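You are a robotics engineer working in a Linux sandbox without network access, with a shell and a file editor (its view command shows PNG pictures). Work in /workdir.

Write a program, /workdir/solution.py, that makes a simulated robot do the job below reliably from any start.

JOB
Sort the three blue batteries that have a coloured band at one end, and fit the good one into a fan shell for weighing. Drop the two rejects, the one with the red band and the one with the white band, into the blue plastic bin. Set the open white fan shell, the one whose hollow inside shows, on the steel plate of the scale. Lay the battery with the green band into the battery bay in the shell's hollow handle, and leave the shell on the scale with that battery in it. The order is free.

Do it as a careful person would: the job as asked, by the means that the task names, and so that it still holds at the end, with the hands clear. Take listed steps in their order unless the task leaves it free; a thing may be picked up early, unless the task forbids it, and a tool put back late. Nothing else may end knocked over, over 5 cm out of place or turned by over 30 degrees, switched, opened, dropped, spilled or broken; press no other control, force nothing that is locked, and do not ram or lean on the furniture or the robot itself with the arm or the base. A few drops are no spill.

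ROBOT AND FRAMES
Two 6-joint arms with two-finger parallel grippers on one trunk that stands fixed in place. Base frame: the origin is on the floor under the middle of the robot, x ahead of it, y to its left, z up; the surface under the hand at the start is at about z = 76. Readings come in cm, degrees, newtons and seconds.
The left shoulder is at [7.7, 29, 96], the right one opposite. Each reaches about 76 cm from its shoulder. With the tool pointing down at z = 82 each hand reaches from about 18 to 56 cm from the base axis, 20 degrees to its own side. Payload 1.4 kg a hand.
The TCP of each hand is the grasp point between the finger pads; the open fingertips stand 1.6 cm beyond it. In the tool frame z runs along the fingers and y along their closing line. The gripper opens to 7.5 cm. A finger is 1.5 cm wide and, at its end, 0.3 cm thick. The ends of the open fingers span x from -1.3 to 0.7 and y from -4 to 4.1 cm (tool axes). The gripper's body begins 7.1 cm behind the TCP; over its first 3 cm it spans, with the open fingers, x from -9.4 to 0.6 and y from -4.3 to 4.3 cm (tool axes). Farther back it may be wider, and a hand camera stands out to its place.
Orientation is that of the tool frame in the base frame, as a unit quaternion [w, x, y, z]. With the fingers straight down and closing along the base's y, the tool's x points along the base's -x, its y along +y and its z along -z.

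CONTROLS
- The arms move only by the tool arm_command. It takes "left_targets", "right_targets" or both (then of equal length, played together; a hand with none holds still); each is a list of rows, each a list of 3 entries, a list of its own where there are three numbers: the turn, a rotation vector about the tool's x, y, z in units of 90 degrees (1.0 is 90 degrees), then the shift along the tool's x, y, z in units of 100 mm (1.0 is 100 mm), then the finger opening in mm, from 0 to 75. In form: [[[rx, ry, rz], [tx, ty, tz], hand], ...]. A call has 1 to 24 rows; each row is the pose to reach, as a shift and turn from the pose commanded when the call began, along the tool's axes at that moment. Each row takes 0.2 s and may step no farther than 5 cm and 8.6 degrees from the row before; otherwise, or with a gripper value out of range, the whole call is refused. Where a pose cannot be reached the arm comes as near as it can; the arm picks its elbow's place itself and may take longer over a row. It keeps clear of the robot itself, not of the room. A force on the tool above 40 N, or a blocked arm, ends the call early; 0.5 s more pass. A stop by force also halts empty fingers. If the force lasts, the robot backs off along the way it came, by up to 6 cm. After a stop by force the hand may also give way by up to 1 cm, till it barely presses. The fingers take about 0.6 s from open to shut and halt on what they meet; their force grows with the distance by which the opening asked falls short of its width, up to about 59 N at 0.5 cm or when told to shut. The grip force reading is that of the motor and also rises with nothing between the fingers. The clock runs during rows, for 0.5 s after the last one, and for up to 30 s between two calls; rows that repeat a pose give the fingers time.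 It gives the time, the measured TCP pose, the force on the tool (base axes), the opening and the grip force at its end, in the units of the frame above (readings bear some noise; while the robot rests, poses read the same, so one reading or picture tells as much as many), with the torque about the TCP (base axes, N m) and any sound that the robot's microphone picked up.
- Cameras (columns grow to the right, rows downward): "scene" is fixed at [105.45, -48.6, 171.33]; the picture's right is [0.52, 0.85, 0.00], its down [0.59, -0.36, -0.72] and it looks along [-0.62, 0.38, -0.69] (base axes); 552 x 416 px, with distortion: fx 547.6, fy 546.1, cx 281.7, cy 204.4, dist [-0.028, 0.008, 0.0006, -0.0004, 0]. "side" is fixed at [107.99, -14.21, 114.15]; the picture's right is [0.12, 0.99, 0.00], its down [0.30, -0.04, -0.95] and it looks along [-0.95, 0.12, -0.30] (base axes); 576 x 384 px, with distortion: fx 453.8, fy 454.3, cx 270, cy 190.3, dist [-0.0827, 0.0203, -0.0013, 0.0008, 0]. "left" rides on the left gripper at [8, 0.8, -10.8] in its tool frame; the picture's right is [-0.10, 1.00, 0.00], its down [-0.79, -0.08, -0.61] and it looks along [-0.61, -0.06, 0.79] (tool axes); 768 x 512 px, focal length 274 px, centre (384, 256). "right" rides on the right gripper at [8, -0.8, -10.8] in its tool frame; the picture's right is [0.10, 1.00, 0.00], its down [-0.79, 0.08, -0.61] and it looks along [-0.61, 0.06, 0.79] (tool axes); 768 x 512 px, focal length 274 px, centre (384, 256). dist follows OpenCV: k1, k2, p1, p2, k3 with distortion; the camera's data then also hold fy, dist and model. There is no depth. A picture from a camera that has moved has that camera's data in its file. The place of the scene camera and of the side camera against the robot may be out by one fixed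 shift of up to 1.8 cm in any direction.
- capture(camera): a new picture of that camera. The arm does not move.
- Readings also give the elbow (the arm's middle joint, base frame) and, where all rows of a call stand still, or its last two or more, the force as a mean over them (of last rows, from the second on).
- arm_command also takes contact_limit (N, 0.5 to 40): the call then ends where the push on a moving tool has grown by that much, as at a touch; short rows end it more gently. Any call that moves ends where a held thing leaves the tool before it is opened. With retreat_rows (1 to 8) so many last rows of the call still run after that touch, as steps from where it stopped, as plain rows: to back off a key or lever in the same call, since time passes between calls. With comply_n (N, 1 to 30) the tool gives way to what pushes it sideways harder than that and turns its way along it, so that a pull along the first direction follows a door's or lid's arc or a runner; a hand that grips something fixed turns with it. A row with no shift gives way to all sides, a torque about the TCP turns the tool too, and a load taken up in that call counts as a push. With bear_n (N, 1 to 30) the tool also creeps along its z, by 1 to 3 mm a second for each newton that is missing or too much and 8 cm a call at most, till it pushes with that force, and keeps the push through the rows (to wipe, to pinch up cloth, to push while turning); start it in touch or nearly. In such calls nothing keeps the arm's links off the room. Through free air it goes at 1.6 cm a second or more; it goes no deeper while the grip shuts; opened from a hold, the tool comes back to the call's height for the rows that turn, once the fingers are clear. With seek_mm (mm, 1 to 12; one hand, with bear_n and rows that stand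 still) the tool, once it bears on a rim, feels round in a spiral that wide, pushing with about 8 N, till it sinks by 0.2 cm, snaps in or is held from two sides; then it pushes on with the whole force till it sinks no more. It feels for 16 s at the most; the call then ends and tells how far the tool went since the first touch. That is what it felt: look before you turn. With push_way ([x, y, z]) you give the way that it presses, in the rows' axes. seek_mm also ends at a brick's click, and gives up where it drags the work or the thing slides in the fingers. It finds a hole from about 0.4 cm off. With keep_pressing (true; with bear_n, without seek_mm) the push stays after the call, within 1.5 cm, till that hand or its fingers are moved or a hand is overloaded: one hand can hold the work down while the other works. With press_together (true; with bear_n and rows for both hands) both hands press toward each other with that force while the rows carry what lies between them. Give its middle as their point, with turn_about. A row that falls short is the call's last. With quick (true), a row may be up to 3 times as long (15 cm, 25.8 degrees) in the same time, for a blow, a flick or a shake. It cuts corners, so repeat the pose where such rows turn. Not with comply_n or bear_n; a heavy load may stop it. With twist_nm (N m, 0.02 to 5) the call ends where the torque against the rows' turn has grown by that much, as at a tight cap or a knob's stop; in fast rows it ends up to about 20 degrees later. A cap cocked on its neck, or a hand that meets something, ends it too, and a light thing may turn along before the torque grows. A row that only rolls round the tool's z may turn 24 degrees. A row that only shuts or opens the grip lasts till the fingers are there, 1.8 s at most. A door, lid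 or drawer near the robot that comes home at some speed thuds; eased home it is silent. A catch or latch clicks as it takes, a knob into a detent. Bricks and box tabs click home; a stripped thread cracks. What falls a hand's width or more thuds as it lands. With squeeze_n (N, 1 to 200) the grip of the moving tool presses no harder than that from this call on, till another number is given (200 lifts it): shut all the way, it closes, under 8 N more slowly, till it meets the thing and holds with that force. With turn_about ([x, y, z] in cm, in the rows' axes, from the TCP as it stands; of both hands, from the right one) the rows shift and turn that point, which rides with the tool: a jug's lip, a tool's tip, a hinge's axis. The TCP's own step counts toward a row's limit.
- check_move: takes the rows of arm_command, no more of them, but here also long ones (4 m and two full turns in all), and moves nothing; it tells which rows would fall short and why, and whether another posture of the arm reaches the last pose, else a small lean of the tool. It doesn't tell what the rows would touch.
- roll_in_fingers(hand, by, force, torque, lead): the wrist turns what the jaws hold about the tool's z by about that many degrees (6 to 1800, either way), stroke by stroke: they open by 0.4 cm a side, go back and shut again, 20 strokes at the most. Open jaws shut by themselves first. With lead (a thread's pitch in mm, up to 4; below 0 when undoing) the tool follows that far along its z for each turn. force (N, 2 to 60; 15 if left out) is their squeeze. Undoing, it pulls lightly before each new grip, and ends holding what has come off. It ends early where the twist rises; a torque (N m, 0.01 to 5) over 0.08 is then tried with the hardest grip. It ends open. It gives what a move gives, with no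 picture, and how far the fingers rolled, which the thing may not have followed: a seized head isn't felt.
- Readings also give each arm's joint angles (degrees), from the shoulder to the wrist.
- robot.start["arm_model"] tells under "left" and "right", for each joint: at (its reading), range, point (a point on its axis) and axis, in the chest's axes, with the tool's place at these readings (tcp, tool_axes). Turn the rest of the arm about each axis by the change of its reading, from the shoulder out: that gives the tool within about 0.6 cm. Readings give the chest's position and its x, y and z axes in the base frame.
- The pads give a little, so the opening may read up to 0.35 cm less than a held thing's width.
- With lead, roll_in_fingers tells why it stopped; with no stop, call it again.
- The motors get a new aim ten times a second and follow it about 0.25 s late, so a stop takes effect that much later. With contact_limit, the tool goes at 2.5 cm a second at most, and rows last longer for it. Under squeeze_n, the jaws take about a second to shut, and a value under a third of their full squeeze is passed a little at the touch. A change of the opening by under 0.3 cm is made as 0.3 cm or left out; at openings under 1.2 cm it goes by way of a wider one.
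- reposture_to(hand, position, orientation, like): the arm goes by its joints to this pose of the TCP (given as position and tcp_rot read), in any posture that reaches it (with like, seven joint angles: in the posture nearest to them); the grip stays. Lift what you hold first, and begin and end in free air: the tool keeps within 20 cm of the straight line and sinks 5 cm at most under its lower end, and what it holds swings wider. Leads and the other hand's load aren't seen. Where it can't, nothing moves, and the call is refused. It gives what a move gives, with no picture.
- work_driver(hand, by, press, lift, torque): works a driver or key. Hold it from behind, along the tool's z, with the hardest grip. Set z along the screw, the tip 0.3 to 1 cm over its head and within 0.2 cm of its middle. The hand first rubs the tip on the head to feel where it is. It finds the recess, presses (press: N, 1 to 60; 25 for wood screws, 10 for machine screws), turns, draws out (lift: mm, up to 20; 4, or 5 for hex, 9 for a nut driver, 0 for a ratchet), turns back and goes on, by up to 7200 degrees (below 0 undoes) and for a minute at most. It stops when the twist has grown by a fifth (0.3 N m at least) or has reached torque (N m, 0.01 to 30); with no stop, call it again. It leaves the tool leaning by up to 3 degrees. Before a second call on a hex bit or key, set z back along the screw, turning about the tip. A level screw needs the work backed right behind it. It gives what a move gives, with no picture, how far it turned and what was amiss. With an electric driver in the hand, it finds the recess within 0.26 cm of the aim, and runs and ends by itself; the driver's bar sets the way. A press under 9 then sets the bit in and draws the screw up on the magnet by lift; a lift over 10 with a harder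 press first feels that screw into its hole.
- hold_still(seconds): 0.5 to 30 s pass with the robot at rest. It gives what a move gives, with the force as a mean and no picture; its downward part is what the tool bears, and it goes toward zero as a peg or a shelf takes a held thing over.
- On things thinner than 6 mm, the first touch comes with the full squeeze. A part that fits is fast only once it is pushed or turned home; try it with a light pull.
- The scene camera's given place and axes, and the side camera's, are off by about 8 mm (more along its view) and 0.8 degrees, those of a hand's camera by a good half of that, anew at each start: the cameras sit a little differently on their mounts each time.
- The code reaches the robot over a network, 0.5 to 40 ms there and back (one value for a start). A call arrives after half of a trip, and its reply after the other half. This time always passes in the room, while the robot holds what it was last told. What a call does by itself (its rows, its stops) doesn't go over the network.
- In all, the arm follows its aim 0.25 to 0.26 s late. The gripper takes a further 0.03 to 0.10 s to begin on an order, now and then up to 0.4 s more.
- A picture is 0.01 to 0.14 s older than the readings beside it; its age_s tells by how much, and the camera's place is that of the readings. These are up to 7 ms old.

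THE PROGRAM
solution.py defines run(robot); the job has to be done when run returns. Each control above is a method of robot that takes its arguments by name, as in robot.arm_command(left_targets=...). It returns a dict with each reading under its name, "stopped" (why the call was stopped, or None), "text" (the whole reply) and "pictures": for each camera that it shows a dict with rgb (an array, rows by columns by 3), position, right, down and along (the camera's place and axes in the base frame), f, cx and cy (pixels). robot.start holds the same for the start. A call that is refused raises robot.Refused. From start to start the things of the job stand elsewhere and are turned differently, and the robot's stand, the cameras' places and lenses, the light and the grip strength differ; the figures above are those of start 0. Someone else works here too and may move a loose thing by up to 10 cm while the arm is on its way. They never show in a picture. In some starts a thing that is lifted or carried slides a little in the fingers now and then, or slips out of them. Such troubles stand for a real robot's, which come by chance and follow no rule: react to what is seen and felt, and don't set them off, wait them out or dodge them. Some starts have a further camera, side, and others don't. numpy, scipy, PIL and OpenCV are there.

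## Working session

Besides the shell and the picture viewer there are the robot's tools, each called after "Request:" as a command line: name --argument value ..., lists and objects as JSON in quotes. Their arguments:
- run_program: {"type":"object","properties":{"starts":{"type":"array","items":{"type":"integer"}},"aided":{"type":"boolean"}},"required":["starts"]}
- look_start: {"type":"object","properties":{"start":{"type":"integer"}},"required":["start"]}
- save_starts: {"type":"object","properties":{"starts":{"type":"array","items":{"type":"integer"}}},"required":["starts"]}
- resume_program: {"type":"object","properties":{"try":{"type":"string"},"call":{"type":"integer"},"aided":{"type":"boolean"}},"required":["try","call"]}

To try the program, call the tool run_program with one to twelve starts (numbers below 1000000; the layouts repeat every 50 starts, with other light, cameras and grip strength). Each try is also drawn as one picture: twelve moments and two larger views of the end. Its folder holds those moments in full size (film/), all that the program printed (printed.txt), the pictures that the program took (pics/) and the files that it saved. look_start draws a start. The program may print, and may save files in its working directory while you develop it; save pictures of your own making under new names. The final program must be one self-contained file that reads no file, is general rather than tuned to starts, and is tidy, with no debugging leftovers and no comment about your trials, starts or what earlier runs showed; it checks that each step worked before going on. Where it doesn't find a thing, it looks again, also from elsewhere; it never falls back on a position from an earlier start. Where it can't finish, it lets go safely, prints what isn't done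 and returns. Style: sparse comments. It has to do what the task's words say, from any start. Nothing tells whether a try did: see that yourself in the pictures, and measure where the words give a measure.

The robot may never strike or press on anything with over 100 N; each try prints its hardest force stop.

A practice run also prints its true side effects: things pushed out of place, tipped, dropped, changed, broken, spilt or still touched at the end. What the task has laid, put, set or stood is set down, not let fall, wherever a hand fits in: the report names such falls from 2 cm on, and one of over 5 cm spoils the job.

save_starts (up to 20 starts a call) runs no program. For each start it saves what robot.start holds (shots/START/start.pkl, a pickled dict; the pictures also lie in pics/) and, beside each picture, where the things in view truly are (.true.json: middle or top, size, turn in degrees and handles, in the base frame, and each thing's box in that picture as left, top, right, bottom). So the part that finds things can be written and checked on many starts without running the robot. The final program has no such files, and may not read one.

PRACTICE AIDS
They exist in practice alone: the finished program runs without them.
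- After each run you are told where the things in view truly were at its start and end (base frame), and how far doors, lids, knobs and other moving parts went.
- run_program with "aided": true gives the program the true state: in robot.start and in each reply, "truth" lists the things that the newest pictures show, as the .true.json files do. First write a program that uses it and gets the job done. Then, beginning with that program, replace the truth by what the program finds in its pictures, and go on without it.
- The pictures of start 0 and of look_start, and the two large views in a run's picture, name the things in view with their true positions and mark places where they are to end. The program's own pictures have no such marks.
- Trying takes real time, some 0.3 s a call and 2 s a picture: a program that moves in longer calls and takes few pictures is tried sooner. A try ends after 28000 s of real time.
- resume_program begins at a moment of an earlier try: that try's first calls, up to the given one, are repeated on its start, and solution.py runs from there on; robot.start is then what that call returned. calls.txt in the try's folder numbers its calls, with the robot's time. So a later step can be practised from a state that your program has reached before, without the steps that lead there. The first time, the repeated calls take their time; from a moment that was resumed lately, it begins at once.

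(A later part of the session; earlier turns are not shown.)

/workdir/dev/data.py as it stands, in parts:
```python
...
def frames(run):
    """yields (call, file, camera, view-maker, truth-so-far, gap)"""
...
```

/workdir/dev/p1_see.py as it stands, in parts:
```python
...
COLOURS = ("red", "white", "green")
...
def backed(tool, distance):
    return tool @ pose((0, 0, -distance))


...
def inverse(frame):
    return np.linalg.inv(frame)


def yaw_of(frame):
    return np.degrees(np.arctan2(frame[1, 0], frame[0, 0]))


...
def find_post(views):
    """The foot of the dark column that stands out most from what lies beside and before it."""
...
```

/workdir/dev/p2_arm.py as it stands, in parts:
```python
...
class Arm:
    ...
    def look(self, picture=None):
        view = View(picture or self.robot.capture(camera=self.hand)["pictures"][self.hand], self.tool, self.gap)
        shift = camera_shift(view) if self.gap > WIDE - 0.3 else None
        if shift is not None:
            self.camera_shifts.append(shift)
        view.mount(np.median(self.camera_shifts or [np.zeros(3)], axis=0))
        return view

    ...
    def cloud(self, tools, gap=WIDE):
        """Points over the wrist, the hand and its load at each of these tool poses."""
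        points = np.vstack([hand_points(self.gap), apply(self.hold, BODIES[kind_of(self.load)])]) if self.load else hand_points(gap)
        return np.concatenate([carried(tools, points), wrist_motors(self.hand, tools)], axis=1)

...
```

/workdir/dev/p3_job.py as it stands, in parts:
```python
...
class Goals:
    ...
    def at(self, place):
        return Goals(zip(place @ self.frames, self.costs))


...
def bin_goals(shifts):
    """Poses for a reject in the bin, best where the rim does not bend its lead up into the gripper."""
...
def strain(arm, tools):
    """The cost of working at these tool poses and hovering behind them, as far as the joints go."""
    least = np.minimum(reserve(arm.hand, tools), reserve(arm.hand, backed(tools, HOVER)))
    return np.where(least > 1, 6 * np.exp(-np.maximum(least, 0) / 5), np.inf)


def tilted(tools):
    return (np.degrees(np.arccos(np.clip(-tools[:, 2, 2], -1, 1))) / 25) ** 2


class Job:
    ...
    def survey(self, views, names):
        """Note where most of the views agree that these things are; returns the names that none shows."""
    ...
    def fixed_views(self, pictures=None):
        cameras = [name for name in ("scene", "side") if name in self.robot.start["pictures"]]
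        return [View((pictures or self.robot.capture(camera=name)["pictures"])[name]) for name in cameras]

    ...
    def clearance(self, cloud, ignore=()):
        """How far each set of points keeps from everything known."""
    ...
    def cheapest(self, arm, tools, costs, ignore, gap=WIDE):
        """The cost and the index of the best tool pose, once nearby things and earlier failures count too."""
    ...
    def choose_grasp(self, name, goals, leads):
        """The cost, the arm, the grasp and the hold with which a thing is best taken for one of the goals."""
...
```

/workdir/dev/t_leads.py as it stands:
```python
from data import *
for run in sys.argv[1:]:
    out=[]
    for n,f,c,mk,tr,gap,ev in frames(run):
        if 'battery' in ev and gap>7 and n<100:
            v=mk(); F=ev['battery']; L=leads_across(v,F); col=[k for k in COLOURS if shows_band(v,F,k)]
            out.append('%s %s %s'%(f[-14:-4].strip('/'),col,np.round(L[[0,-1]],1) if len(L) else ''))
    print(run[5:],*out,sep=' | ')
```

```bash
cd /workdir; sed -n 420,600p dev/p3_job.py; cat dev/plan0.py; cat dev/trace.py
```

```text
        """Take a thing so that it can go to one of the goals, handing it across the table if need be."""
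        try:
            return self.pick(name, goals.at(self.things[place]))
        except OutOfReach:
            self.put_aside(self.pick(name, self.free_spots(name)))
            return self.pick(name, goals.at(self.things[place]))

    def draw_out(self, arm):
        """If the lead of the held battery may run under the scale, pull it out along the table."""
        held = arm.tool @ arm.hold
        if not self.lead_under_scale(held):
            return
        from_scale = lambda point: box_distance(point, self.things["scale"], EXTENTS["scale"][:2])
        ends = [(flat(*held[:3, 3], yaw_of(held) + swing) @ pose((-length, 0, 0)), (swing / 45) ** 2)
                for swing, length in product(range(-90, 91, 15), range(4, 25, 2))]
        goal = self.choose_goal(arm, Goals((end, cost + max(24 - from_scale(end[:3, 3]), 0) / 2) for end, cost in ends))
        watch = lambda: Sighting(View(self.robot.capture(camera="scene")["pictures"]["scene"]), "scale", self.things["scale"])
        before, last = watch(), arm.command
        for frame in route(arm.hand, arm.command, goal @ inverse(arm.hold)):
            arm.follow([frame], stride=1.5)
            now = watch()
            shift = np.linalg.norm(apply(now.pose, SCALE_CORNERS) - apply(before.pose, SCALE_CORNERS), axis=1).max()
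            if shift > 1 and min(before.support, now.support) > 0.5:
                print("the lead is caught under the scale")
                arm.follow([last])
                return
            last = frame

    def recover(self):
        """Empty the hands and lift them clear."""
        reply = self.robot.hold_still(seconds=1)
        for arm in self.arms:
            arm.read(reply)
            if arm.load and arm.gap < 0.8:
                del self.things[arm.load]
                arm.load = None
            if arm.load:
                held = arm.tool @ arm.hold
                if self.over("bin", held, 2):
                    arm.move(backed(arm.tool, max(TABLE + 14 - arm.tool[2, 3], 0)))
                self.put_aside(arm, *[(*held[:2, 3], yaw_of(held))] * bool(held[0, 3] > 22))
            if arm.opening < arm.gap + 0.5 < WIDE:
                arm.grip(min(arm.gap + 1, WIDE))
            if arm.tool[2, 3] < TABLE + HOVER:
                arm.move(backed(arm.tool, TABLE + HOVER + 2 - arm.tool[2, 3]))
            if arm.opening < WIDE:
                arm.grip(WIDE)

    # The steps

    def discard(self, colour):
        self.search("bin", colour)
        if colour in self.done:
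            return
        arm = self.fetch(colour, "bin", bin_goals([(-2, 0)]))
        seen, goal = self.bring(arm, "bin", bin_goals(product((-2, 0, 2), (0, -2, 2))), 8.5)
        target = flat(*seen.pose[:2, 3], TABLE, yaw_of(seen.pose)) @ goal @ inverse(arm.hold)
        arm.move(raised(target, 7.5))
        arm.lower_until_borne(target, 1.2)
        if arm.tool[2, 3] > target[2, 3] + 2:
            raise Setback(f"the {label(colour)} does not go down into the bin")
        self.let_go(arm, 3.2, 12)
        del self.things[colour]
        upright = pose((*arm.tool[:2, 3], TABLE + 19), turn(z=yaw_of(arm.tool) + 180) @ DOWN)
        if reserve(arm.hand, upright[None])[0] > -10:
            arm.follow([upright])
        if not self.binned(arm.look(), colour) and not self.survey(self.overview(), [colour]):
            raise Setback(f"the {label(colour)} did not stay in the bin")

    def weigh(self, shell):
        self.search("scale", shell)
        # A lead that stays caught under the scale still reaches if the tail points its way.
        tethered = "green" in self.things and self.lead_under_scale(self.things["green"])
        goals = Goals((flat(PAN_MIDDLE, 0, SCALE_SIZE[2], head + yaw), abs(yaw - 7) / 30 + 3 * (tethered and head > 0))
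                      for head, yaw in product((90, -90), range(-20, 31, 10)))
        arm = self.fetch(shell, "scale", goals)
        seen, goal = self.bring(arm, "scale", goals, 2.0)
        arm.set_down(arm.aim(seen.pose @ goal @ inverse(arm.hold)))
        self.let_go(arm, WIDE)
        self.sight(arm, shell, shown=0.4, support=0.45)
        if self.off_centre() > 3.5:
            raise Setback("the fan shell is off the middle of the plate")

    def lay_in(self, colour):
        self.search("scale", "shell", colour)
        if self.off_centre() > 6:
            self.done.discard("shell")
            raise Setback("the fan shell has left the middle of the plate")
        arm = self.fetch(colour, "shell", Goals([(SEAT, 0)]))
        self.draw_out(arm)
        seen, _ = self.bring(arm, "shell", Goals([(SEAT, 0)]), 3.2)
        for height in (1.2, 0.2, 0, 0, 0, None):
            # The battery may roll about its axis, so the pads are set level across the bay.
            across = arm.hold[:3, :3].T @ (0, 1, 0)
            arm.hold = arm.hold @ pose(axes=turn(x=np.degrees(np.arctan(across[2] / across[1]))))
            inside = SEAT @ inverse(arm.hold)
            inside = raised(inside, max(RAIL_TOP + 0.15 - apply(inside, fingertips(arm.gap))[:, 2].min(), 0.35))
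            error = apply(inverse(seen.pose), arm.tool[:3, 3]) - inside[:3, 3]
            if height is None or (np.abs(error) < (0.3, 0.17, 0.15)).all():
                break
            arm.move(arm.aim(seen.pose @ raised(inside, height)), tries=2, tolerance=0.08)
            view = arm.look()
            self.check_hold(arm, view)
            seen = self.sight(arm, "shell", view, shown=0.25, support=0.45)
        if (np.abs(error) > (0.8, 0.5, 0.8)).any():
            raise Setback(f"the {label(colour)} does not go down into the bay")
        self.let_go(arm, 2.4, 6)
        self.check_seat(arm, colour)

    def check_seat(self, arm, colour):
        view = arm.look()
        shell = self.sight(arm, "shell", view, shown=0.4, support=0.45)
        seat = shell.as_seen @ SEAT
        guesses = [seat @ pose((x, 0, z), turn(y=pitch)) for x, z, pitch in product((0, -1, 1), (0, 1), (0, -12))]
        frame, shown, support = fit_free(view, "battery", guesses, (1, 0.5, 0.5, 0.01, 6, 8))
        offset = inverse(seat) @ frame
        self.things[colour] = flat(*(shell.pose @ SEAT @ offset)[:3, 3], yaw_of(frame))
        if support < 0.5 or (np.abs(offset[:3, 3]) > (1.3, 0.6, 0.7)).any() or offset[0, 0] < np.cos(np.radians(14)):
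            raise Setback(f"the {label(colour)} does not lie in the bay")

    def inspect(self):
        """With the hands clear, reopen any step whose thing has left its place."""
        views = self.overview()
        for colour in self.done.intersection(REJECTS):
            if not any(self.binned(view, colour) for view in views) and not self.survey(views, [colour]):
                self.done.discard(colour)
        if "shell" in self.done and not self.survey(views, ["scale", "shell"]) and self.off_centre() > 6:
            self.done.discard("shell")
        if "green" in self.done and not self.survey(views, ["green"]) and not self.over("shell", self.things["green"]):
            self.done.discard("green")

    def attempt(self, action, *arguments):
        try:
            action(*arguments)
            return True
        except (Setback, self.robot.Refused) as setback:
            print("setback:", setback)
            self.failed += self.begun
            return False
        finally:
            self.begun = []

    def work(self):
        pictures = self.robot.start["pictures"]
        views = self.fixed_views(pictures) + [arm.look(pictures[arm.hand]) for arm in self.arms]
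        self.things["post"] = find_post(views)
        self.survey(views, ["scale", "bin", *STEPS])
        actions = {"red": self.discard, "white": self.discard, "shell": self.weigh, "green": self.lay_in}
        tries = dict.fromkeys(STEPS, 0)
        while True:
            ready = [name for name in STEPS
                     if name not in self.done and tries[name] < 7 and (name != "green" or "shell" in self.done)]
            if not ready:
                finished = set(self.done)
                self.attempt(self.inspect)
                if self.done == finished:
                    return
                continue
            name = min(ready, key=lambda name: (self.waits(name), tries[name] // 3))
            tries[name] += 1
            if self.attempt(actions[name], name):
                self.done.add(name)
            elif not any(self.attempt(self.recover) for _ in range(3)):
                return


def run(robot):
    job = Job(robot)
    job.work()
    for name, place in STEPS.items():
        if name not in job.done:
            print(f"not done: the {label(name)} is not {place}")
import sys,time,pickle,json; sys.path.insert(0,'dev')
from p3_job import *
class R: pass
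for s in range(int(sys.argv[1]),int(sys.argv[2])):
    r=R(); r.start=pickle.load(open(f'shots/{s}/start.pkl','rb')); j=Job(r); t0=time.time()
    P=r.start['pictures']; views=j.fixed_views(P)+[a.look(P[a.hand]) for a in j.arms]
    j.things['post']=find_post(views); miss=j.survey(views,['scale','bin','shell',*COLOURS]); t1=time.time()
    th={t['name']:t for t in json.load(open(f'shots/{s}/pics/000_scene.true.json'))['things']}
    N={'red':'red-ringed battery','white':'white-ringed battery','green':'green-ringed battery','shell':'fan shell','bin':'parts bin','scale':'bench scale'}
    err={n:(round(float(np.linalg.norm(j.things[n][:2,3]-th[N[n]]['centre'][:2])),1),int(abs(wrap(yaw_of(j.things[n])-th[N[n]]['yaw']) if n not in('bin','scale') else wrap(2*(yaw_of(j.things[n])-th[N[n]]['yaw']-90))/2))) for n in N if n not in miss}
    out=[]
    gb=bin_goals([(-2,0)])
    gs=Goals((flat(PAN_MIDDLE,0,1.8,h+y),abs(y-7)/30) for y in range(-20,31,10) for h in(90,-90))
    for n,g in(('red',gb.at(j.things['bin'])),('white',gb.at(j.things['bin'])),('shell',gs.at(j.things['scale'])),('green',Goals([(j.things['scale']@flat(PAN_MIDDLE,0,1.8,100)@SEAT,0)]))):
        c,a,t,h=j.choose_grasp(n,g,[]); o='%s %.1f l%d s%d'%(a.hand[0],c,np.degrees(np.arcsin(-t[2,0])).round(),np.degrees(np.arcsin(t[2,1])).round())
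        if n in REJECTS:
            a.load,a.hold=n,inverse(h); G=inverse(j.things['bin'])@j.choose_goal(a,bin_goals(product((-2,0,2),(0,-2,2))).at(j.things['bin'])); a.load=None
            o+=' %s p%d y%d'%('C' if t[0,0]>0 else '-',np.degrees(np.arcsin(G[2,0])).round(),yaw_of(G).round())
        out.append(o)
    print(s,miss,{k:v for k,v in err.items() if v[0]>2.5 or v[1]>8},out,'%.1f %.1f'%(t1-t0,time.time()-t1))


# ---- DEV TRACER ----
import pickle as _pk, time as _tm, traceback as _tb
_T={'n':0,'f':None,'truth':{},'log':[],'t':0,'ev':[]}
def _w(*a): _T['f'].write('[%d %.0fs] '%(_T['n'],_T['t'])+' '.join(str(x) for x in a)+'\n'); _T['f'].flush()
def _p(F): return '(%.2f %.2f %.2f y%.1f)'%(*F[:3,3],yaw_of(F))
def _r(v,d=2): return np.round(np.asarray(v,float),d).tolist()
class _Rob:
    def __init__(s,r): s.r=r; s.start=r.start; s.Refused=r.Refused; s._keep('start',{},r.start)
    def _keep(s,name,kw,o):
        for t in o.get('truth',[]): _T['truth'][t['name']]=t
        _T['t']=o.get('t',_T['t'])
        q={k:v for k,v in o.items() if k!='pictures'}; q['pictures']={c:{k:v for k,v in p.items() if k!='rgb'} for c,p in o.get('pictures',{}).items()}
        _T['log'].append((name,kw,q))
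    def __getattr__(s,name):
        def f(**kw):
            o=getattr(s.r,name)(**kw); _T['n']+=1; s._keep(name,kw,o)
            if o.get('stopped'): _w('STOP',o['stopped'])
            for l in o['text'].split('\n'):
                if 'out of reach' in l or 'sound' in l: _w('NOTE',l)
            return o
        return f
_TN={'red':'red-ringed battery','white':'white-ringed battery','green':'green-ringed battery','shell':'fan shell','bin':'parts bin','scale':'bench scale'}
def _tr(n):
    t=_T['truth'].get(_TN.get(n)); return '' if not t else 'TRUE %s y%s t%s'%(t['centre'],t['yaw'],t['tilt'])
def _wrap(cls,name,post=None,pre=None):
    g=getattr(cls,name)
    def f(s,*a,**k):
        if pre: pre(s,*a,**k)
        try: r=g(s,*a,**k)
        except Setback as e:
            if not getattr(e,'said',0): e.said=1; _w('SETBACK in',name,':',e)
            raise
        if post: post(r,s,*a,**k)
        return r
    setattr(cls,name,f)
def _sight(r,s,arm,name,*a,**k):
    _T['last']=r
    _w('  sight',name,_p(r.pose),'sh %.2f su %.2f'%(r.shown,r.support),'tilt',_r(r.tilt,1),'tool-in',_r(apply(inverse(r.pose),arm.tool[:3,3])),_tr(name))
    _T['ev'].append((_T['n'],arm.hand,kind_of(name),r.as_seen,np.median(arm.camera_shifts or [np.zeros(3)],axis=0),arm.tool,arm.gap))
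_wrap(Job,'sight',_sight)
def _hold(r,s,arm,view,measure=True):
    if not measure: return
    _w('  hold',arm.load,_r(arm.hold[:3,3]),'x-axis',_r(arm.hold[:3,0]),'z',_r(arm.hold[:3,2]),'gap',arm.gap,'fit',_r(_T.get('ff',0)),_tr(arm.load))
    _T['ev'].append((_T['n'],arm.hand,kind_of(arm.load),view.tool@arm.hold,np.median(arm.camera_shifts or [np.zeros(3)],axis=0),arm.tool,arm.gap))
_wrap(Job,'check_hold',_hold)
_ff=fit_free
def fit_free(*a):
    r=_ff(*a); _T['ff']=r[1:]; _T['fr']=r[0]; return r
def _ang(T):
    z=T[:3,2]; x=T[:3,0]; y=T[:3,1]; return 'lean %.0f side %.0f'%(np.degrees(np.arcsin(-x[2])),np.degrees(np.arcsin(y[2])))
_wrap(Job,'choose_grasp',lambda r,s,name,*a,**k:_w('grasp',name,r[1].hand,'cost %.1f'%r[0],_p(r[2]),_ang(r[2]),'at',_p(s.things[name])))
_wrap(Job,'travel',lambda r,s,arm,t,*a,**k:_w(' travel',arm.hand,_p(t),_ang(t),'off',_r(arm.tool[:3,3]-t[:3,3],1)))
_wrap(Job,'survey',lambda r,s,v,names,*a,**k:_w('survey',[(n,_p(s.things[n])) for n in names if n not in r],'missing',r))
_wrap(Arm,'move',lambda r,s,t,*a,**k:_w('   move',_p(t),'err',_r(s.tool[:3,3]-t[:3,3]),'trail',_r(s.command[:3,3]-s.tool[:3,3]),'F',_T['log'][-1][2].get(s.hand+'_force')))
_wrap(Arm,'grip',lambda r,s,o,**k:_w('   grip',o,'gap',s.gap))
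_wrap(Arm,'lower_until_borne',lambda r,s,t,*a,**k:_w('   borne',_r(s.tool[:3,3]-t[:3,3]),'trail',_r(s.command[:3,3]-s.tool[:3,3])))
for _n in ('bring','draw_out','discard','weigh','lay_in','put_aside','overview','recover','inspect'):
    if hasattr(Job,_n): _wrap(Job,_n,pre=lambda s,*a,_n=_n,**k:_w('==',_n,*[x for x in a if isinstance(x,(str,list))]))
_wrap(Job,'binned',lambda r,s,v,n:_w('  binned',n,r,_p(s.things[n]) if r else '',_tr(n)))
_cs=Job.check_seat
def _seat(s,arm,c):
    try: _cs(s,arm,c)
    finally:
        if 'shell' in s.things:
            o=inverse(_T['last'].as_seen@SEAT)@_T['fr']; _w('  seat',_r(o[:3,3]),'x',_r(o[:3,0]),'fit',_r(_T['ff']),_tr(c))
Job.check_seat=_seat
_run=run
def run(robot):
    _T.update(n=0,f=open('trace.txt','w'),truth={},log=[],ev=[]); t0=_tm.process_time()
    rob=_Rob(robot)
    try: _run(rob)
    except Exception: _w(_tb.format_exc()); print(_tb.format_exc()[-400:])
    _T['truth0']={t['name']:t for t in robot.start.get('truth',[])}
    for n in _TN: _w('END',n,_tr(n))
    _w('cpu',_tm.process_time()-t0); _pk.dump((_T['log'],_T['ev']),open('log.pkl','wb'))
```

```bash
cd /workdir; cat dev/p1_see.py
```

```text
"""Bin the two rejected batteries, set the fan shell on the scale and lay the good battery in it.

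Lengths are in cm and angles in degrees; a pose is a 4 x 4 matrix in the base frame.
"""
from itertools import product

import cv2
import numpy as np
from scipy.ndimage import gaussian_filter1d, map_coordinates
from scipy.spatial.transform import Rotation

TABLE = 76.0
BENCH = (14.0, 76.0, -48.0, 48.0)
COLOURS = ("red", "white", "green")

# Battery: origin in its middle, x toward the lead.
RADIUS, HALF_LENGTH, BAND = 0.9, 3.4, (-3.1, -2.05)

# Shell: origin under its middle, x toward the head.
HUB = np.array([6.96, 0.56, 2.6])
RIM_WIRE_SIDE = np.array([(-9.4, -0.17, 1.77), (-8.5, 0.55, 1.86), (-7.5, 1.21, 1.97), (-6.0, 1.96, 2.14),
                          (-5.0, 2.29, 2.25), (-4.0, 2.49, 2.31), (-2.5, 2.64, 2.36), (-1.0, 2.77, 2.4),
                          (1.5, 2.99, 2.48), (3.7, 3.11, 2.53)])
RIM_PLAIN_SIDE = np.array([(-0.4, -1.65, 2.39), (-2.5, -1.44, 2.33), (-4.0, -1.31, 2.28), (-5.0, -1.32, 2.22),
                           (-6.0, -1.45, 2.11), (-7.5, -1.91, 1.94), (-8.5, -2.35, 1.85), (-9.4, -2.86, 1.75)])
COVER_EDGE = np.array([(3.83, 3.0, 2.6), (3.44, 0.5, 2.6), (3.06, -0.5, 2.6), (2.1, -1.05, 2.6), (0.8, -1.39, 2.6)])
BAY = np.array([-0.8, 0.6, 1.25])
RAIL_TOP = 1.18

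# Scale: x away from the display. Bin: x along its length.
SCALE_SIZE, PAN_MIDDLE = np.array([22.0, 17.0, 1.8]), 1.8
BIN_SIZE = np.array([16.6, 12.2, 6.6])

# A finger's outline as the hand camera sees it, in the tool frame with y from its pad: up its back, down its far edge.
FINGER = np.array([(0.6, 2.6, -6.3), (0.67, 2.43, -5.37), (0.6, 0.77, -1.22), (0.62, 0.25, 1.5), (0.5, 0.13, 1.58),
                   (-0.4, 0.0, 1.5), (-1.7, 0.02, 0.3), (-4.96, 0.22, -3.5), (-7.5, 0.35, -6.3)])
FINGERTIP = 1.6


def turn(x=0.0, y=0.0, z=0.0):
    return Rotation.from_rotvec([x, y, z], degrees=True).as_matrix()


def turn_between(a, b):
    return Rotation.from_matrix(a[:3, :3].T @ b[:3, :3]).as_rotvec(degrees=True)


def pose(position=(0, 0, 0), axes=None):
    matrix = np.eye(4)
    matrix[:3, 3] = position
    if axes is not None:
        matrix[:3, :3] = axes
    return matrix


def flat(x, y, z, yaw):
    return pose((x, y, z), turn(z=yaw))


def raised(frame, height):
    return pose((0, 0, height)) @ frame


def backed(tool, distance):
    return tool @ pose((0, 0, -distance))


def apply(frame, points):
    return np.asarray(points, float) @ frame[:3, :3].T + frame[:3, 3]


def carried(frames, points):
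    return points @ frames[:, :3, :3].transpose(0, 2, 1) + frames[:, None, :3, 3]


def inverse(frame):
    return np.linalg.inv(frame)


def yaw_of(frame):
    return np.degrees(np.arctan2(frame[1, 0], frame[0, 0]))


def wrap(angle):
    return (angle + 180) % 360 - 180


def apart(a, b):
    return np.linalg.norm(a[:2, 3] - b[:2, 3])


def arc(centre, radius, start, end, count):
    angles = np.radians(np.linspace(start, end, count))
    return np.asarray(centre) + radius * np.column_stack([np.cos(angles), np.sin(angles), 0 * angles])


def rounded_box(length, width, radius, z):
    corners = [(1, 1), (-1, 1), (-1, -1), (1, -1)]
    return np.vstack([arc((a * (length / 2 - radius), b * (width / 2 - radius), z), radius, 90 * i, 90 * i + 90, 4)
                      for i, (a, b) in enumerate(corners)])


def grid(xs, ys):
    return np.array(list(product(xs, ys)), float)


def on_finger(points, gap, side):
    return np.asarray(points) * (1, side, 1) + (0, side * gap / 2, 0)


class View:
    """One picture with its camera and its colour maps."""

    def __init__(self, picture, tool=None, gap=None):
        axes = np.column_stack([picture["right"], picture["down"], picture["along"]])
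        self.camera = pose(picture["position"], Rotation.from_matrix(axes).as_matrix())
        self.tool, self.gap = tool, gap
        self.focal = np.array([picture["f"], picture.get("fy", picture["f"])])
        self.centre = np.array([picture["cx"], picture["cy"]])
        self.distortion = list(picture.get("dist", (0, 0)))[:2]
        rgb = cv2.GaussianBlur(picture["rgb"].astype(np.float32) / 255, (0, 0), 0.7)
        hue, saturation, value = cv2.split(cv2.cvtColor(rgb, cv2.COLOR_RGB2HSV))
        mat = (hue > 155) & (hue < 188) & (saturation > 0.4) & (value > 0.15)
        if mat.sum() > 2000:
            _, green, blue = np.median(rgb[mat], axis=0)
            rgb = rgb * np.float32([0.45 / green, 0.45 / green, 0.41 / blue])
        hue, saturation, value = cv2.split(cv2.cvtColor(rgb, cv2.COLOR_RGB2HSV))
        red, green, blue = cv2.split(rgb)
        self.darkness = 1 - np.sqrt(value)
        self.brightness = rgb.min(axis=2)
        self.blueness = (blue - green) / (blue + green + 0.05)
        self.greenness = (green - blue) / (green + 0.05)
        self.greyness = np.minimum((red - green) / (red + green + 0.05), 0) + 1
        vivid = (saturation > 0.45) & (value > 0.15)
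        self.masks = {
            "blue": vivid & (hue > 190) & (hue < 217),
            "bin": vivid & (hue > 214) & (hue < 250),
            "red": vivid & ((hue < 18) | (hue > 335)),
            "green": (saturation > 0.35) & (value > 0.12) & (hue > 85) & (hue < 153),
            "white": (saturation < 0.33) & (value > 0.45),
            "grey": saturation < 0.33,
            "mat": (saturation > 0.35) & (hue > 150) & (hue < 190),
        }
        self.hidden = np.zeros(value.shape, np.uint8)
        self.found = {}

    def mount(self, shift):
        """Move a hand camera by this shift in the tool frame, and blank out the gripper."""
        self.camera = pose(self.tool[:3, :3] @ shift) @ self.camera
        for side in (-1, 1):
            self.hide(self.project(apply(self.tool, on_finger(FINGER, self.gap, side))))
        self.hide(self.project(apply(self.tool, [(0.6, -30, -6), (0.6, 30, -6), (0.6, 30, -16), (0.6, -30, -16)])))

    def batteries(self, z, colour):
        if z not in self.found:
            self.found[z] = find_batteries(self, z)
        return [guess for name, guess in self.found[z].items() if name == colour]

    def hide(self, outline):
        outline = np.rint(outline).astype(np.int32)
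        cv2.fillPoly(self.hidden, [outline], 1)
        cv2.polylines(self.hidden, [outline], True, 1, 4)

    def hide_body(self, points):
        self.hide(cv2.convexHull(self.project(points).astype(np.float32))[:, 0])

    def project(self, points):
        local = apply(inverse(self.camera), points)
        xy = local[..., :2] / np.maximum(local[..., 2:], 0.5)
        r2 = np.minimum((xy ** 2).sum(axis=-1, keepdims=True), 2)
        return self.centre + self.focal * xy * (1 + self.distortion[0] * r2 + self.distortion[1] * r2 ** 2)

    def sample(self, image, pixels, outside=0.0):
        return map_coordinates(np.asarray(image, np.float32), [pixels[..., 1], pixels[..., 0]], order=1, cval=outside)

    def visible(self, pixels):
        return self.sample(self.hidden, pixels, outside=1) < 0.01

    def pixels_per_cm(self, point):
        return self.focal[0] / max(apply(inverse(self.camera), point)[2], 1)


class Plan:
    """A view redrawn from straight above at one height, for trying shapes at many places and turns."""

    def __init__(self, view, z, step):
        self.view, self.z, self.step = view, z, step
        self.xs, self.ys = np.arange(*BENCH[:2], step), np.arange(*BENCH[2:], step)
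        x, y = np.meshgrid(self.xs, self.ys, indexing="ij")
        self.pixels = view.project(np.dstack([x, y, np.full_like(x, z)]))
        self.seen = view.visible(self.pixels)

    def map(self, image):
        return self.view.sample(image, self.pixels) * self.seen

    def under(self, image, cells, yaws, shape):
        """Values of a map under a shape, indexed by cell, yaw and point of the shape."""
        turned = np.array([np.asarray(shape)[:, :2] @ turn(z=yaw)[:2, :2].T for yaw in yaws])
        offsets = np.rint(turned / self.step).astype(np.int32)
        pad = np.abs(offsets).max()
        padded = np.pad(image, pad)
        stride = np.array([padded.shape[1], 1], np.int32)
        return padded.ravel()[((cells + pad) @ stride)[:, None, None] + offsets @ stride]

    def peaks(self, score, cells, yaws, least, spacing, count):
        """The best (x, y, yaw, score), no two nearer than spacing."""
        found, best = [], score.max(axis=1)
        while len(found) < count and len(best) and best.max() > least:
            i = best.argmax()
            found.append((self.xs[cells[i, 0]], self.ys[cells[i, 1]], yaws[score[i].argmax()], best[i]))
            best[np.linalg.norm(cells - cells[i], axis=1) * self.step < spacing] = -1
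        return found


def along_line(line, spacing=0.3):
    """Edge points of a level polyline that has the bright side on its left: place, tangent, way to the dark side."""
    lengths = np.r_[0, np.cumsum(np.linalg.norm(np.diff(line, axis=0), axis=1))]
    stations = np.linspace(0, lengths[-1], max(2, int(lengths[-1] / spacing) + 1))
    points = np.column_stack([np.interp(stations, lengths, column) for column in line.T])
    tangents = np.diff(points, axis=0)
    return np.stack([(points[1:] + points[:-1]) / 2, tangents, np.cross(tangents, (0, 0, 1))], axis=1)


def shell_edges():
    lines = [RIM_WIRE_SIDE, COVER_EDGE, RIM_PLAIN_SIDE,
             np.vstack([(0.2, -1.85, 2.6), arc(HUB, 2.8, -90, 90, 19), (4.0, 3.28, 2.6)])]
    for start in (15, 105, 195, 285):
        vent = np.vstack([arc(HUB, 1.53, start + 60, start, 5), arc(HUB, 0.63, start, start + 60, 3)])
        lines.append(np.vstack([vent, vent[:1]]))
    return np.vstack([along_line(line) for line in lines])


SHELL_EDGES = shell_edges()


def battery_edges(view, frame):
    """The borders of the blue sleeve as this view sees them."""
    eye = apply(inverse(frame), view.camera[:3, 3])
    facing, limb = np.arctan2(eye[2], eye[1]), np.arccos(RADIUS / max(np.hypot(eye[1], eye[2]), 1))
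    axis = np.array([1.0, 0, 0])
    radial = lambda angle: np.array([0, np.cos(angle), np.sin(angle)])
    edges = [(x * axis + RADIUS * radial(a), axis, radial(a))
             for a in (facing - limb, facing + limb) for x in np.linspace(BAND[1] + 0.25, HALF_LENGTH - 0.4, 14)]
    end_shows = eye[0] > HALF_LENGTH
    for a in facing + np.linspace(-0.9, 0.9, 9):
        edges.append((BAND[1] * axis + RADIUS * radial(a), radial(a + np.pi / 2), -axis))
        edges.append(((HALF_LENGTH - 0.03) * axis + (RADIUS - 0.03) * radial(a + np.pi * end_shows),
                      radial(a + np.pi / 2), axis))
    return np.array(edges)


def around(line, centre, spacing):
    edges = along_line(line, spacing)
    edges[:, 2] = edges[:, 0] - centre
    return edges


def finger_edges(view, frame):
    return np.vstack([around(on_finger(FINGER[1:-1], view.gap, side), on_finger((-1, 0.2, -2), view.gap, side), 0.2)
                      for side in (-1, 1)])


def silhouette_edges(corners):
    """Edge finder for a convex body."""
    def edges(view, frame):
        order = cv2.convexHull(view.project(apply(frame, corners)).astype(np.float32), returnPoints=False).ravel()
        return around(corners[np.r_[order, order[0]]], corners.mean(axis=0), 0.6)
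    return edges


SCALE_CORNERS = np.vstack([rounded_box(22, 17, 2, 1.8), rounded_box(21.6, 16.6, 2, 1.3)])
BIN_CORNERS = np.vstack([rounded_box(15.9, 12.4, 1, 6.6), rounded_box(15.9, 12.4, 1, 5.9), rounded_box(14, 10.4, 0.6, 0)])

# For each kind of thing: the map that falls off at its edges, the least step there, and its edge finder.
MODELS = {
    "fingers": ("darkness", 0.02, finger_edges),
    "battery": ("blueness", 0.025, battery_edges),
    "shell": ("brightness", 0.025, lambda view, frame: SHELL_EDGES),
    "scale": ("greyness", 0.04, silhouette_edges(SCALE_CORNERS)),
    "bin": ("blueness", 0.04, silhouette_edges(BIN_CORNERS)),
}


def fit_edges(view, kind, place, spread, reach, start=0.0):
    """Fit the parameters of place(), which have this spread about zero, to the edges in the picture.

    Returns them with the share of the model in view and the share of that which lies on an edge.
    """
    feature, least, edges = MODELS[kind]
    spread = np.asarray(spread, float)
    x = np.zeros(len(spread)) + start
    for share in (1, 1, 0.6, 0.35, 0.2, 0, 0):
        frame = place(x)
        points, tangents, outward = edges(view, frame).transpose(1, 0, 2)
        pixels = view.project(apply(frame, points))
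        normals = (view.project(apply(frame, points + 0.05 * tangents)) - pixels)[:, ::-1] * (1, -1)
        normals /= np.linalg.norm(normals, axis=1, keepdims=True) + 1e-9
        away = view.project(apply(frame, points + 0.05 * outward)) - pixels
        normals *= np.sign((normals * away).sum(axis=1, keepdims=True))
        span = max(share * reach * view.pixels_per_cm(frame[:3, 3]), 3)
        steps = np.arange(-span - 2, span + 2.01, 0.25)
        probes = pixels[:, None] + steps[:, None] * normals[:, None]
        fall = -4 * gaussian_filter1d(view.sample(getattr(view, feature), probes), 2.5, axis=1, order=1, mode="nearest")
        clear = view.visible(probes)
        fall[cv2.dilate((~clear).astype(np.uint8), np.ones((1, 13))) > 0] = 0
        best = (fall * np.exp(-0.5 * (steps / span) ** 2)).argmax(axis=1)
        seen = clear[:, len(steps) // 2]
        hit = seen & (fall[np.arange(len(best)), best] > least)
        offsets = steps[best][hit]
        if hit.sum() < 8:
            return x, seen.mean(), 0.0
        slopes = np.column_stack([
            ((view.project(apply(place(x + 1e-3 * step), points[hit])) - pixels[hit]) * normals[hit]).sum(axis=1) * 1e3
            for step in np.eye(len(x))])
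        change = np.zeros(len(x))
        for scale in (span, span / 2, span / 3, span / 3):
            weights = 1 / (1 + ((offsets - slopes @ change) / scale) ** 2) ** 2 / (span / 2.5) ** 2
            change = np.linalg.solve(slopes.T @ (weights[:, None] * slopes) + np.diag(spread ** -2),
                                     slopes.T @ (weights * offsets) - x / spread ** 2)
        x = x + change
    return x, seen.mean(), (np.abs(offsets) < 1.5).sum() / seen.sum()


class Sighting:
    """A thing lying level, fitted together with the tilt and height error of the camera."""

    def __init__(self, view, kind, guess, tilt=(0, 0)):
        pivot = pose((guess if view.tool is None else view.tool)[:3, 3])
        tilt_spread = 0.8 if view.tool is None else 3.0
        level = lambda x: pose(guess[:3, 3] + x[:3], turn(z=yaw_of(guess) + x[3]))
        place = lambda x: pivot @ pose(axes=turn(x[4], x[5])) @ inverse(pivot) @ level(x)
        x, self.shown, self.support = fit_edges(view, kind, place, (3, 3, 0.4, 20, tilt_spread, tilt_spread),
                                                2.5 if kind in ("scale", "bin") else 0.9, np.r_[0, 0, 0, 0, tilt])
        self.pose, self.as_seen, self.tilt = level(x), place(x), x[4:]


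def fit_free(view, kind, guesses, spread):
    """The best pose near any of the guesses, with its share in view and its support."""
    fits = []
    for guess in guesses:
        place = lambda x: guess @ pose(x[:3], turn(*x[3:]))
        x, shown, support = fit_edges(view, kind, place, spread, 0.7)
        fits.append((place(x), shown, support))
    return max(fits, key=lambda fit: fit[2] * fit[1] ** 0.3)


def battery_skin(view, frame, xs, angles):
    """Pixels on a battery's surface, by place along it and by angle from the side that faces the camera."""
    eye = apply(inverse(frame), view.camera[:3, 3])
    x, angle = np.meshgrid(xs, np.arctan2(eye[2], eye[1]) + np.radians(angles), indexing="ij")
    return view.project(apply(frame, np.dstack([x, RADIUS * np.cos(angle), RADIUS * np.sin(angle)])))


def shows_band(view, frame, colour):
    """Whether this band is at one end, and the battery stops at the other."""
    band = battery_skin(view, frame, (-2.8, -2.55, -2.3), np.linspace(-40, 40, 7))
    end_shows = apply(inverse(frame), view.camera[:3, 3])[0] > HALF_LENGTH
    beyond = battery_skin(view, frame, (3.8, 4.0, 4.2), np.linspace(-30, 30, 5) + 180 * end_shows)
    seen = view.visible(band)
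    return (seen.sum() >= 4 and view.sample(view.masks["grey" if colour == "white" else colour], band[seen]).mean() > 0.3
            and view.sample(view.masks["blue"] | view.masks["green"] & (view.greenness > 0.2), beyond).mean() < 0.5)


def leads_across(view, frame):
    """The places along a battery's sleeve where a lead lies on it."""
    xs = np.arange(BAND[1] + 0.4, HALF_LENGTH - 0.3, 0.05)
    pixels = battery_skin(view, frame, xs, np.linspace(-45, 45, 7))
    lead = (view.sample(view.greyness, pixels) > 0.7) & (view.sample(view.brightness, pixels) < 0.3) & view.visible(pixels)
    lead[np.cumprod(lead.any(axis=1)) > 0] = False  # That is still the band.
    return xs[lead.any(axis=1)] if lead.any(axis=0).sum() >= 4 else []


def find_batteries(view, z=TABLE, in_bin=False):
    """Rough poses, by colour, of the blue bodies that have a band at one end."""
    plan = Plan(view, z + 1.5, 0.25)
    blue = plan.map(view.masks["blue"])
    cells, yaws = np.argwhere(cv2.blur(blue, (3, 3)) > 0.4), np.arange(0, 360, 10)
    mean = lambda image, shape: plan.under(image, cells, yaws, shape).mean(axis=2)
    body = mean(blue, grid((-1.5, -0.5, 0.5, 1.5, 2.6), (-0.4, 0, 0.4)))
    if not in_bin:
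        body -= 0.7 * mean(blue, grid((-1, 1, 2.5), (-2.3, 2.3)))
    candidates = []
    for colour in COLOURS:
        band = plan.map(view.masks["grey"] & (view.brightness > 0.2) if in_bin and colour == "white" else view.masks[colour])
        score = mean(band, grid((-2.8, -2.4), (-0.45, 0, 0.45)))
        score -= 0.8 * mean(band, [(-4.4, -0.8), (-4.4, 0.8), (-2.6, -2), (-2.6, 2), (-3.8, -1.8), (-3.8, 1.8)])
        candidates += [(peak, colour) for peak in plan.peaks(np.maximum(body, 0) * score, cells, yaws, 0.42, 3, 2)]
    found = {}
    for (x, y, yaw, _), colour in sorted(candidates, key=lambda candidate: -candidate[0][3]):
        guess = flat(x, y, z + RADIUS, yaw)
        if colour not in found and all(apart(guess, other) > 1.5 for other in found.values()):
            found[colour] = guess
    return found


def find_shell(view, z=TABLE):
    """Rough poses of a white head with dark vents that has a handle."""
    plan = Plan(view, z + 2.5, 0.2)
    bright = cv2.GaussianBlur(plan.map(view.brightness), (0, 0), 0.8)
    cells = np.argwhere(cv2.blur(plan.map(view.masks["white"]), (15, 15)) > 0.3)
    ring = np.sort(plan.under(bright, cells, [0], arc((0, 0, 0), 2.1, 0, 330, 12)), axis=2)[..., 2]
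    vents = plan.under(bright, cells, [0], arc((0, 0, 0), 1.1, 0, 345, 24)).mean(axis=2)
    body = plan.map(~(view.masks["mat"] | view.masks["green"]) & (view.brightness > 0.12))
    middle = np.array([(-8.6, -0.9), (-7.5, -0.3), (-6, 0.3), (-4, 0.6), (-2, 0.6), (0, 0.6), (2, 0.6)]) - HUB[:2]
    inside = np.vstack([middle - (0, 1.1), middle, middle + (0, 1.1)])
    outside = np.vstack([middle - (0, 3.2), middle + (0, 3.2)])
    hollow = np.array([(3.1, 2.3), (2.9, 1.3), (2.8, 0.3), (2.3, -0.5)]) - HUB[:2]
    rim, _, inward = np.vstack([along_line(line) for line in (RIM_WIRE_SIDE, COVER_EDGE, RIM_PLAIN_SIDE)]).transpose(1, 0, 2)
    inward = inward / np.linalg.norm(inward, axis=1, keepdims=True)
    yaws, guesses = np.arange(0, 360, 3), []
    for x, y, _, _ in plan.peaks((ring - vents) / (ring + 0.2), cells, [0], 0.1, 3, 3):
        cell = np.rint((np.array([[x, y]]) - BENCH[::2]) / plan.step).astype(int)
        mean = lambda image, shape: plan.under(image, cell, yaws, shape).mean(axis=2)[0]
        cover = mean(bright, hollow + (1.4, 0))
        score = 2 * mean(body, inside) - 0.7 * mean(body, outside) + (cover - mean(bright, hollow)) / (cover + 0.1)
        frames = np.array([flat(x, y, z, yaw) @ pose((-HUB[0], -HUB[1], 0)) for yaw in yaws])
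        beside = lambda offset: view.sample(view.brightness, view.project(carried(frames, rim + offset * inward)))
        contrast = np.clip(np.max([beside(offset) for offset in (-0.3, -0.1, 0.1)], axis=0) - beside(0.6), -0.1, 0.2).mean(axis=1)
        guesses += [frames[i] for i in {gaussian_filter1d(merit, 1, mode="wrap").argmax() for merit in (score, contrast)}]
    return guesses


def find_box(view, mask, size, height, yaws):
    """Rough poses of a rectangle of one colour that stands on the mat."""
    plan = Plan(view, TABLE + height, 1.0)
    colour, mat = (plan.map(view.masks[name]) + 0.4 * ~plan.seen for name in (mask, "mat"))
    cells = np.argwhere(cv2.blur(colour, (7, 7)) > 0.45)
    inside = grid(np.linspace(-1, 1, 7), np.linspace(-1, 1, 5)) * (size[:2] / 2 - 1)
    margin = along_line(rounded_box(size[0] + 3, size[1] + 3, 2, 0)[np.r_[0:16, 0]], 3)[:, 0]
    score = plan.under(colour, cells, yaws, inside).mean(axis=2) + 0.6 * plan.under(mat, cells, yaws, margin).mean(axis=2)
    return [flat(x, y, TABLE, yaw) for x, y, yaw, _ in plan.peaks(score, cells, yaws, 0.85, 8, 1)]


def find_post(views):
    """The foot of the dark column that stands out most from what lies beside and before it."""
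    spots = grid(np.arange(44, 76), np.arange(-60, 60))
    feet = np.column_stack([spots, np.full(len(spots), TABLE)])
    columns = feet + np.arange(2, 30, 2)[:, None, None] * (0, 0, 1)
    score = np.zeros(len(spots))
    for view in views:
        def dark(points):
            pixels = view.project(points)
            return np.where(view.visible(pixels), view.sample(view.darkness, pixels), np.nan)
        ray = (feet - view.camera[:3, 3]) * (1, 1, 0)
        ray /= np.linalg.norm(ray, axis=1, keepdims=True)
        across = np.cross(ray, (0, 0, 1))
        beside = np.fmax(dark(columns - 5 * across), dark(columns + 5 * across))
        step = np.clip(np.minimum(dark(columns - across), dark(columns + across)) - beside, -0.15, 0.15)
        foot = np.mean([dark(feet + k * ray) - dark(feet - (k + 4) * ray) for k in (-1, 0, 1, 2)], axis=0)
        evidence = np.nansum(step, axis=0) / np.maximum(np.isfinite(step).sum(axis=0), 8)
        evidence += 0.5 * np.nan_to_num(np.clip(foot, -0.2, 0.2))
        score += evidence if view.tool is None else 0.7 * evidence
    return flat(*spots[score.argmax()], TABLE, 0)


def camera_shift(view):
    """How far a hand camera sits from its given place, judged by where it sees the fingers, or None."""
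    x, _, support = fit_edges(view, "fingers", lambda x: view.tool @ pose(x), (0.5, 0.5, 0.5), 1.2)
    return -x if support > 0.7 else None
```

```bash
cd /workdir; cat > /tmp/p36.py <<'E'
import sys,time,pickle,json; sys.path.insert(0,'dev')
from p3_job import *
class R: pass
s=int(sys.argv[1])
r=R(); r.start=pickle.load(open(f'shots/{s}/start.pkl','rb')); j=Job(r)
P=r.start['pictures']; views=j.fixed_views(P)+[a.look(P[a.hand]) for a in j.arms]
j.things['post']=find_post(views); miss=j.survey(views,['scale','bin','shell',*COLOURS])
for k,v in j.things.items(): print(k,v[:3,3].round(1),round(yaw_of(v)))
gb=bin_goals([(-2,0)]).at(j.things['bin'])
arms=j.arms
for a in arms:
    j.arms=[a]
    c,a,t,h=j.choose_grasp('white',gb,[]); print(a.hand,c,np.degrees(np.arcsin(-t[2,0])).round(),np.degrees(np.arcsin(t[2,1])).round(), t[:3,3].round(2))
    a.load,a.hold='white',inverse(h); a.gap=1.75
    G=bin_goals(product((-2,0,2),(0,-2,2))).at(j.things['bin'])
    tools=G.frames@inverse(a.hold)
    cs=G.costs+strain(a,tools)+tilted(tools)
    o=np.argsort(cs)[:10]
    room=np.minimum(*(j.clearance(a.cloud(backed(tools[o],b)),('white',)) for b in (0,5)))
    print(cs[o].round(1),room.round(1),(25*np.sqrt(tilted(tools[o]))).round())
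    print(j.cheapest(a,tools,cs,('white',)))
    a.load=None
E
python3 /tmp/p36.py 36; python3 dev/t_leads.py runs/014_start36 runs/014_start0 runs/009_start19 2>&1 | tail -20
```

```text
post [56. 30. 76.] 0
scale [ 36.5 -27.5  75.9] 1
bin [51.5 14.7 76.2] 89
shell [47.2 -6.6 75.9] -116
red [37.1 21.7 77. ] 159
white [25.5 -3.6 77. ] 159
green [35.1 -6.3 77. ] -87
left 5.335780030234296 -10.0 -3.0 [-0.16 -0.05  0.91]
[2.4 2.4 2.5 2.5 2.5 2.6 2.6 2.6 2.6 2.6] [-2.9 -2.9 -2.9 -2.9 -1.6 -2.9 -2.9 -2.9 -2.9 -2.9] [38. 38. 38. 38. 25. 38. 38. 38. 38. 38.]
(np.float64(6.417250011264814), np.int64(1752))
right 4.739286917178451 10.0 3.0 [-1.36 -0.05  0.93]
[2.4 2.4 2.4 2.6 2.6 2.6 2.7 2.7 2.8 2.9] [-2.8 -2.8 -2.8 -2.8 -2.8 -2.8 -2.8 -2.8 -2.8 -2.8] [38. 38. 38. 38. 38. 38. 38. 38. 38. 38.]
(np.float64(72.28531366200727), np.int64(583))
014_start36 | s/004_left ['red']  | 011_right ['white']  | 026_right ['white']  | s/063_left ['red']  | 104_right ['green'] 
014_start0 | s/004_left ['red']  | s/032_left ['white'] [0.7 2.3] | 065_right ['green']  | s/105_left ['white'] 
009_start19 | s/004_left ['red']  | s/008_left ['white']  | s/033_left ['red']  | 098_right ['green'] 
```

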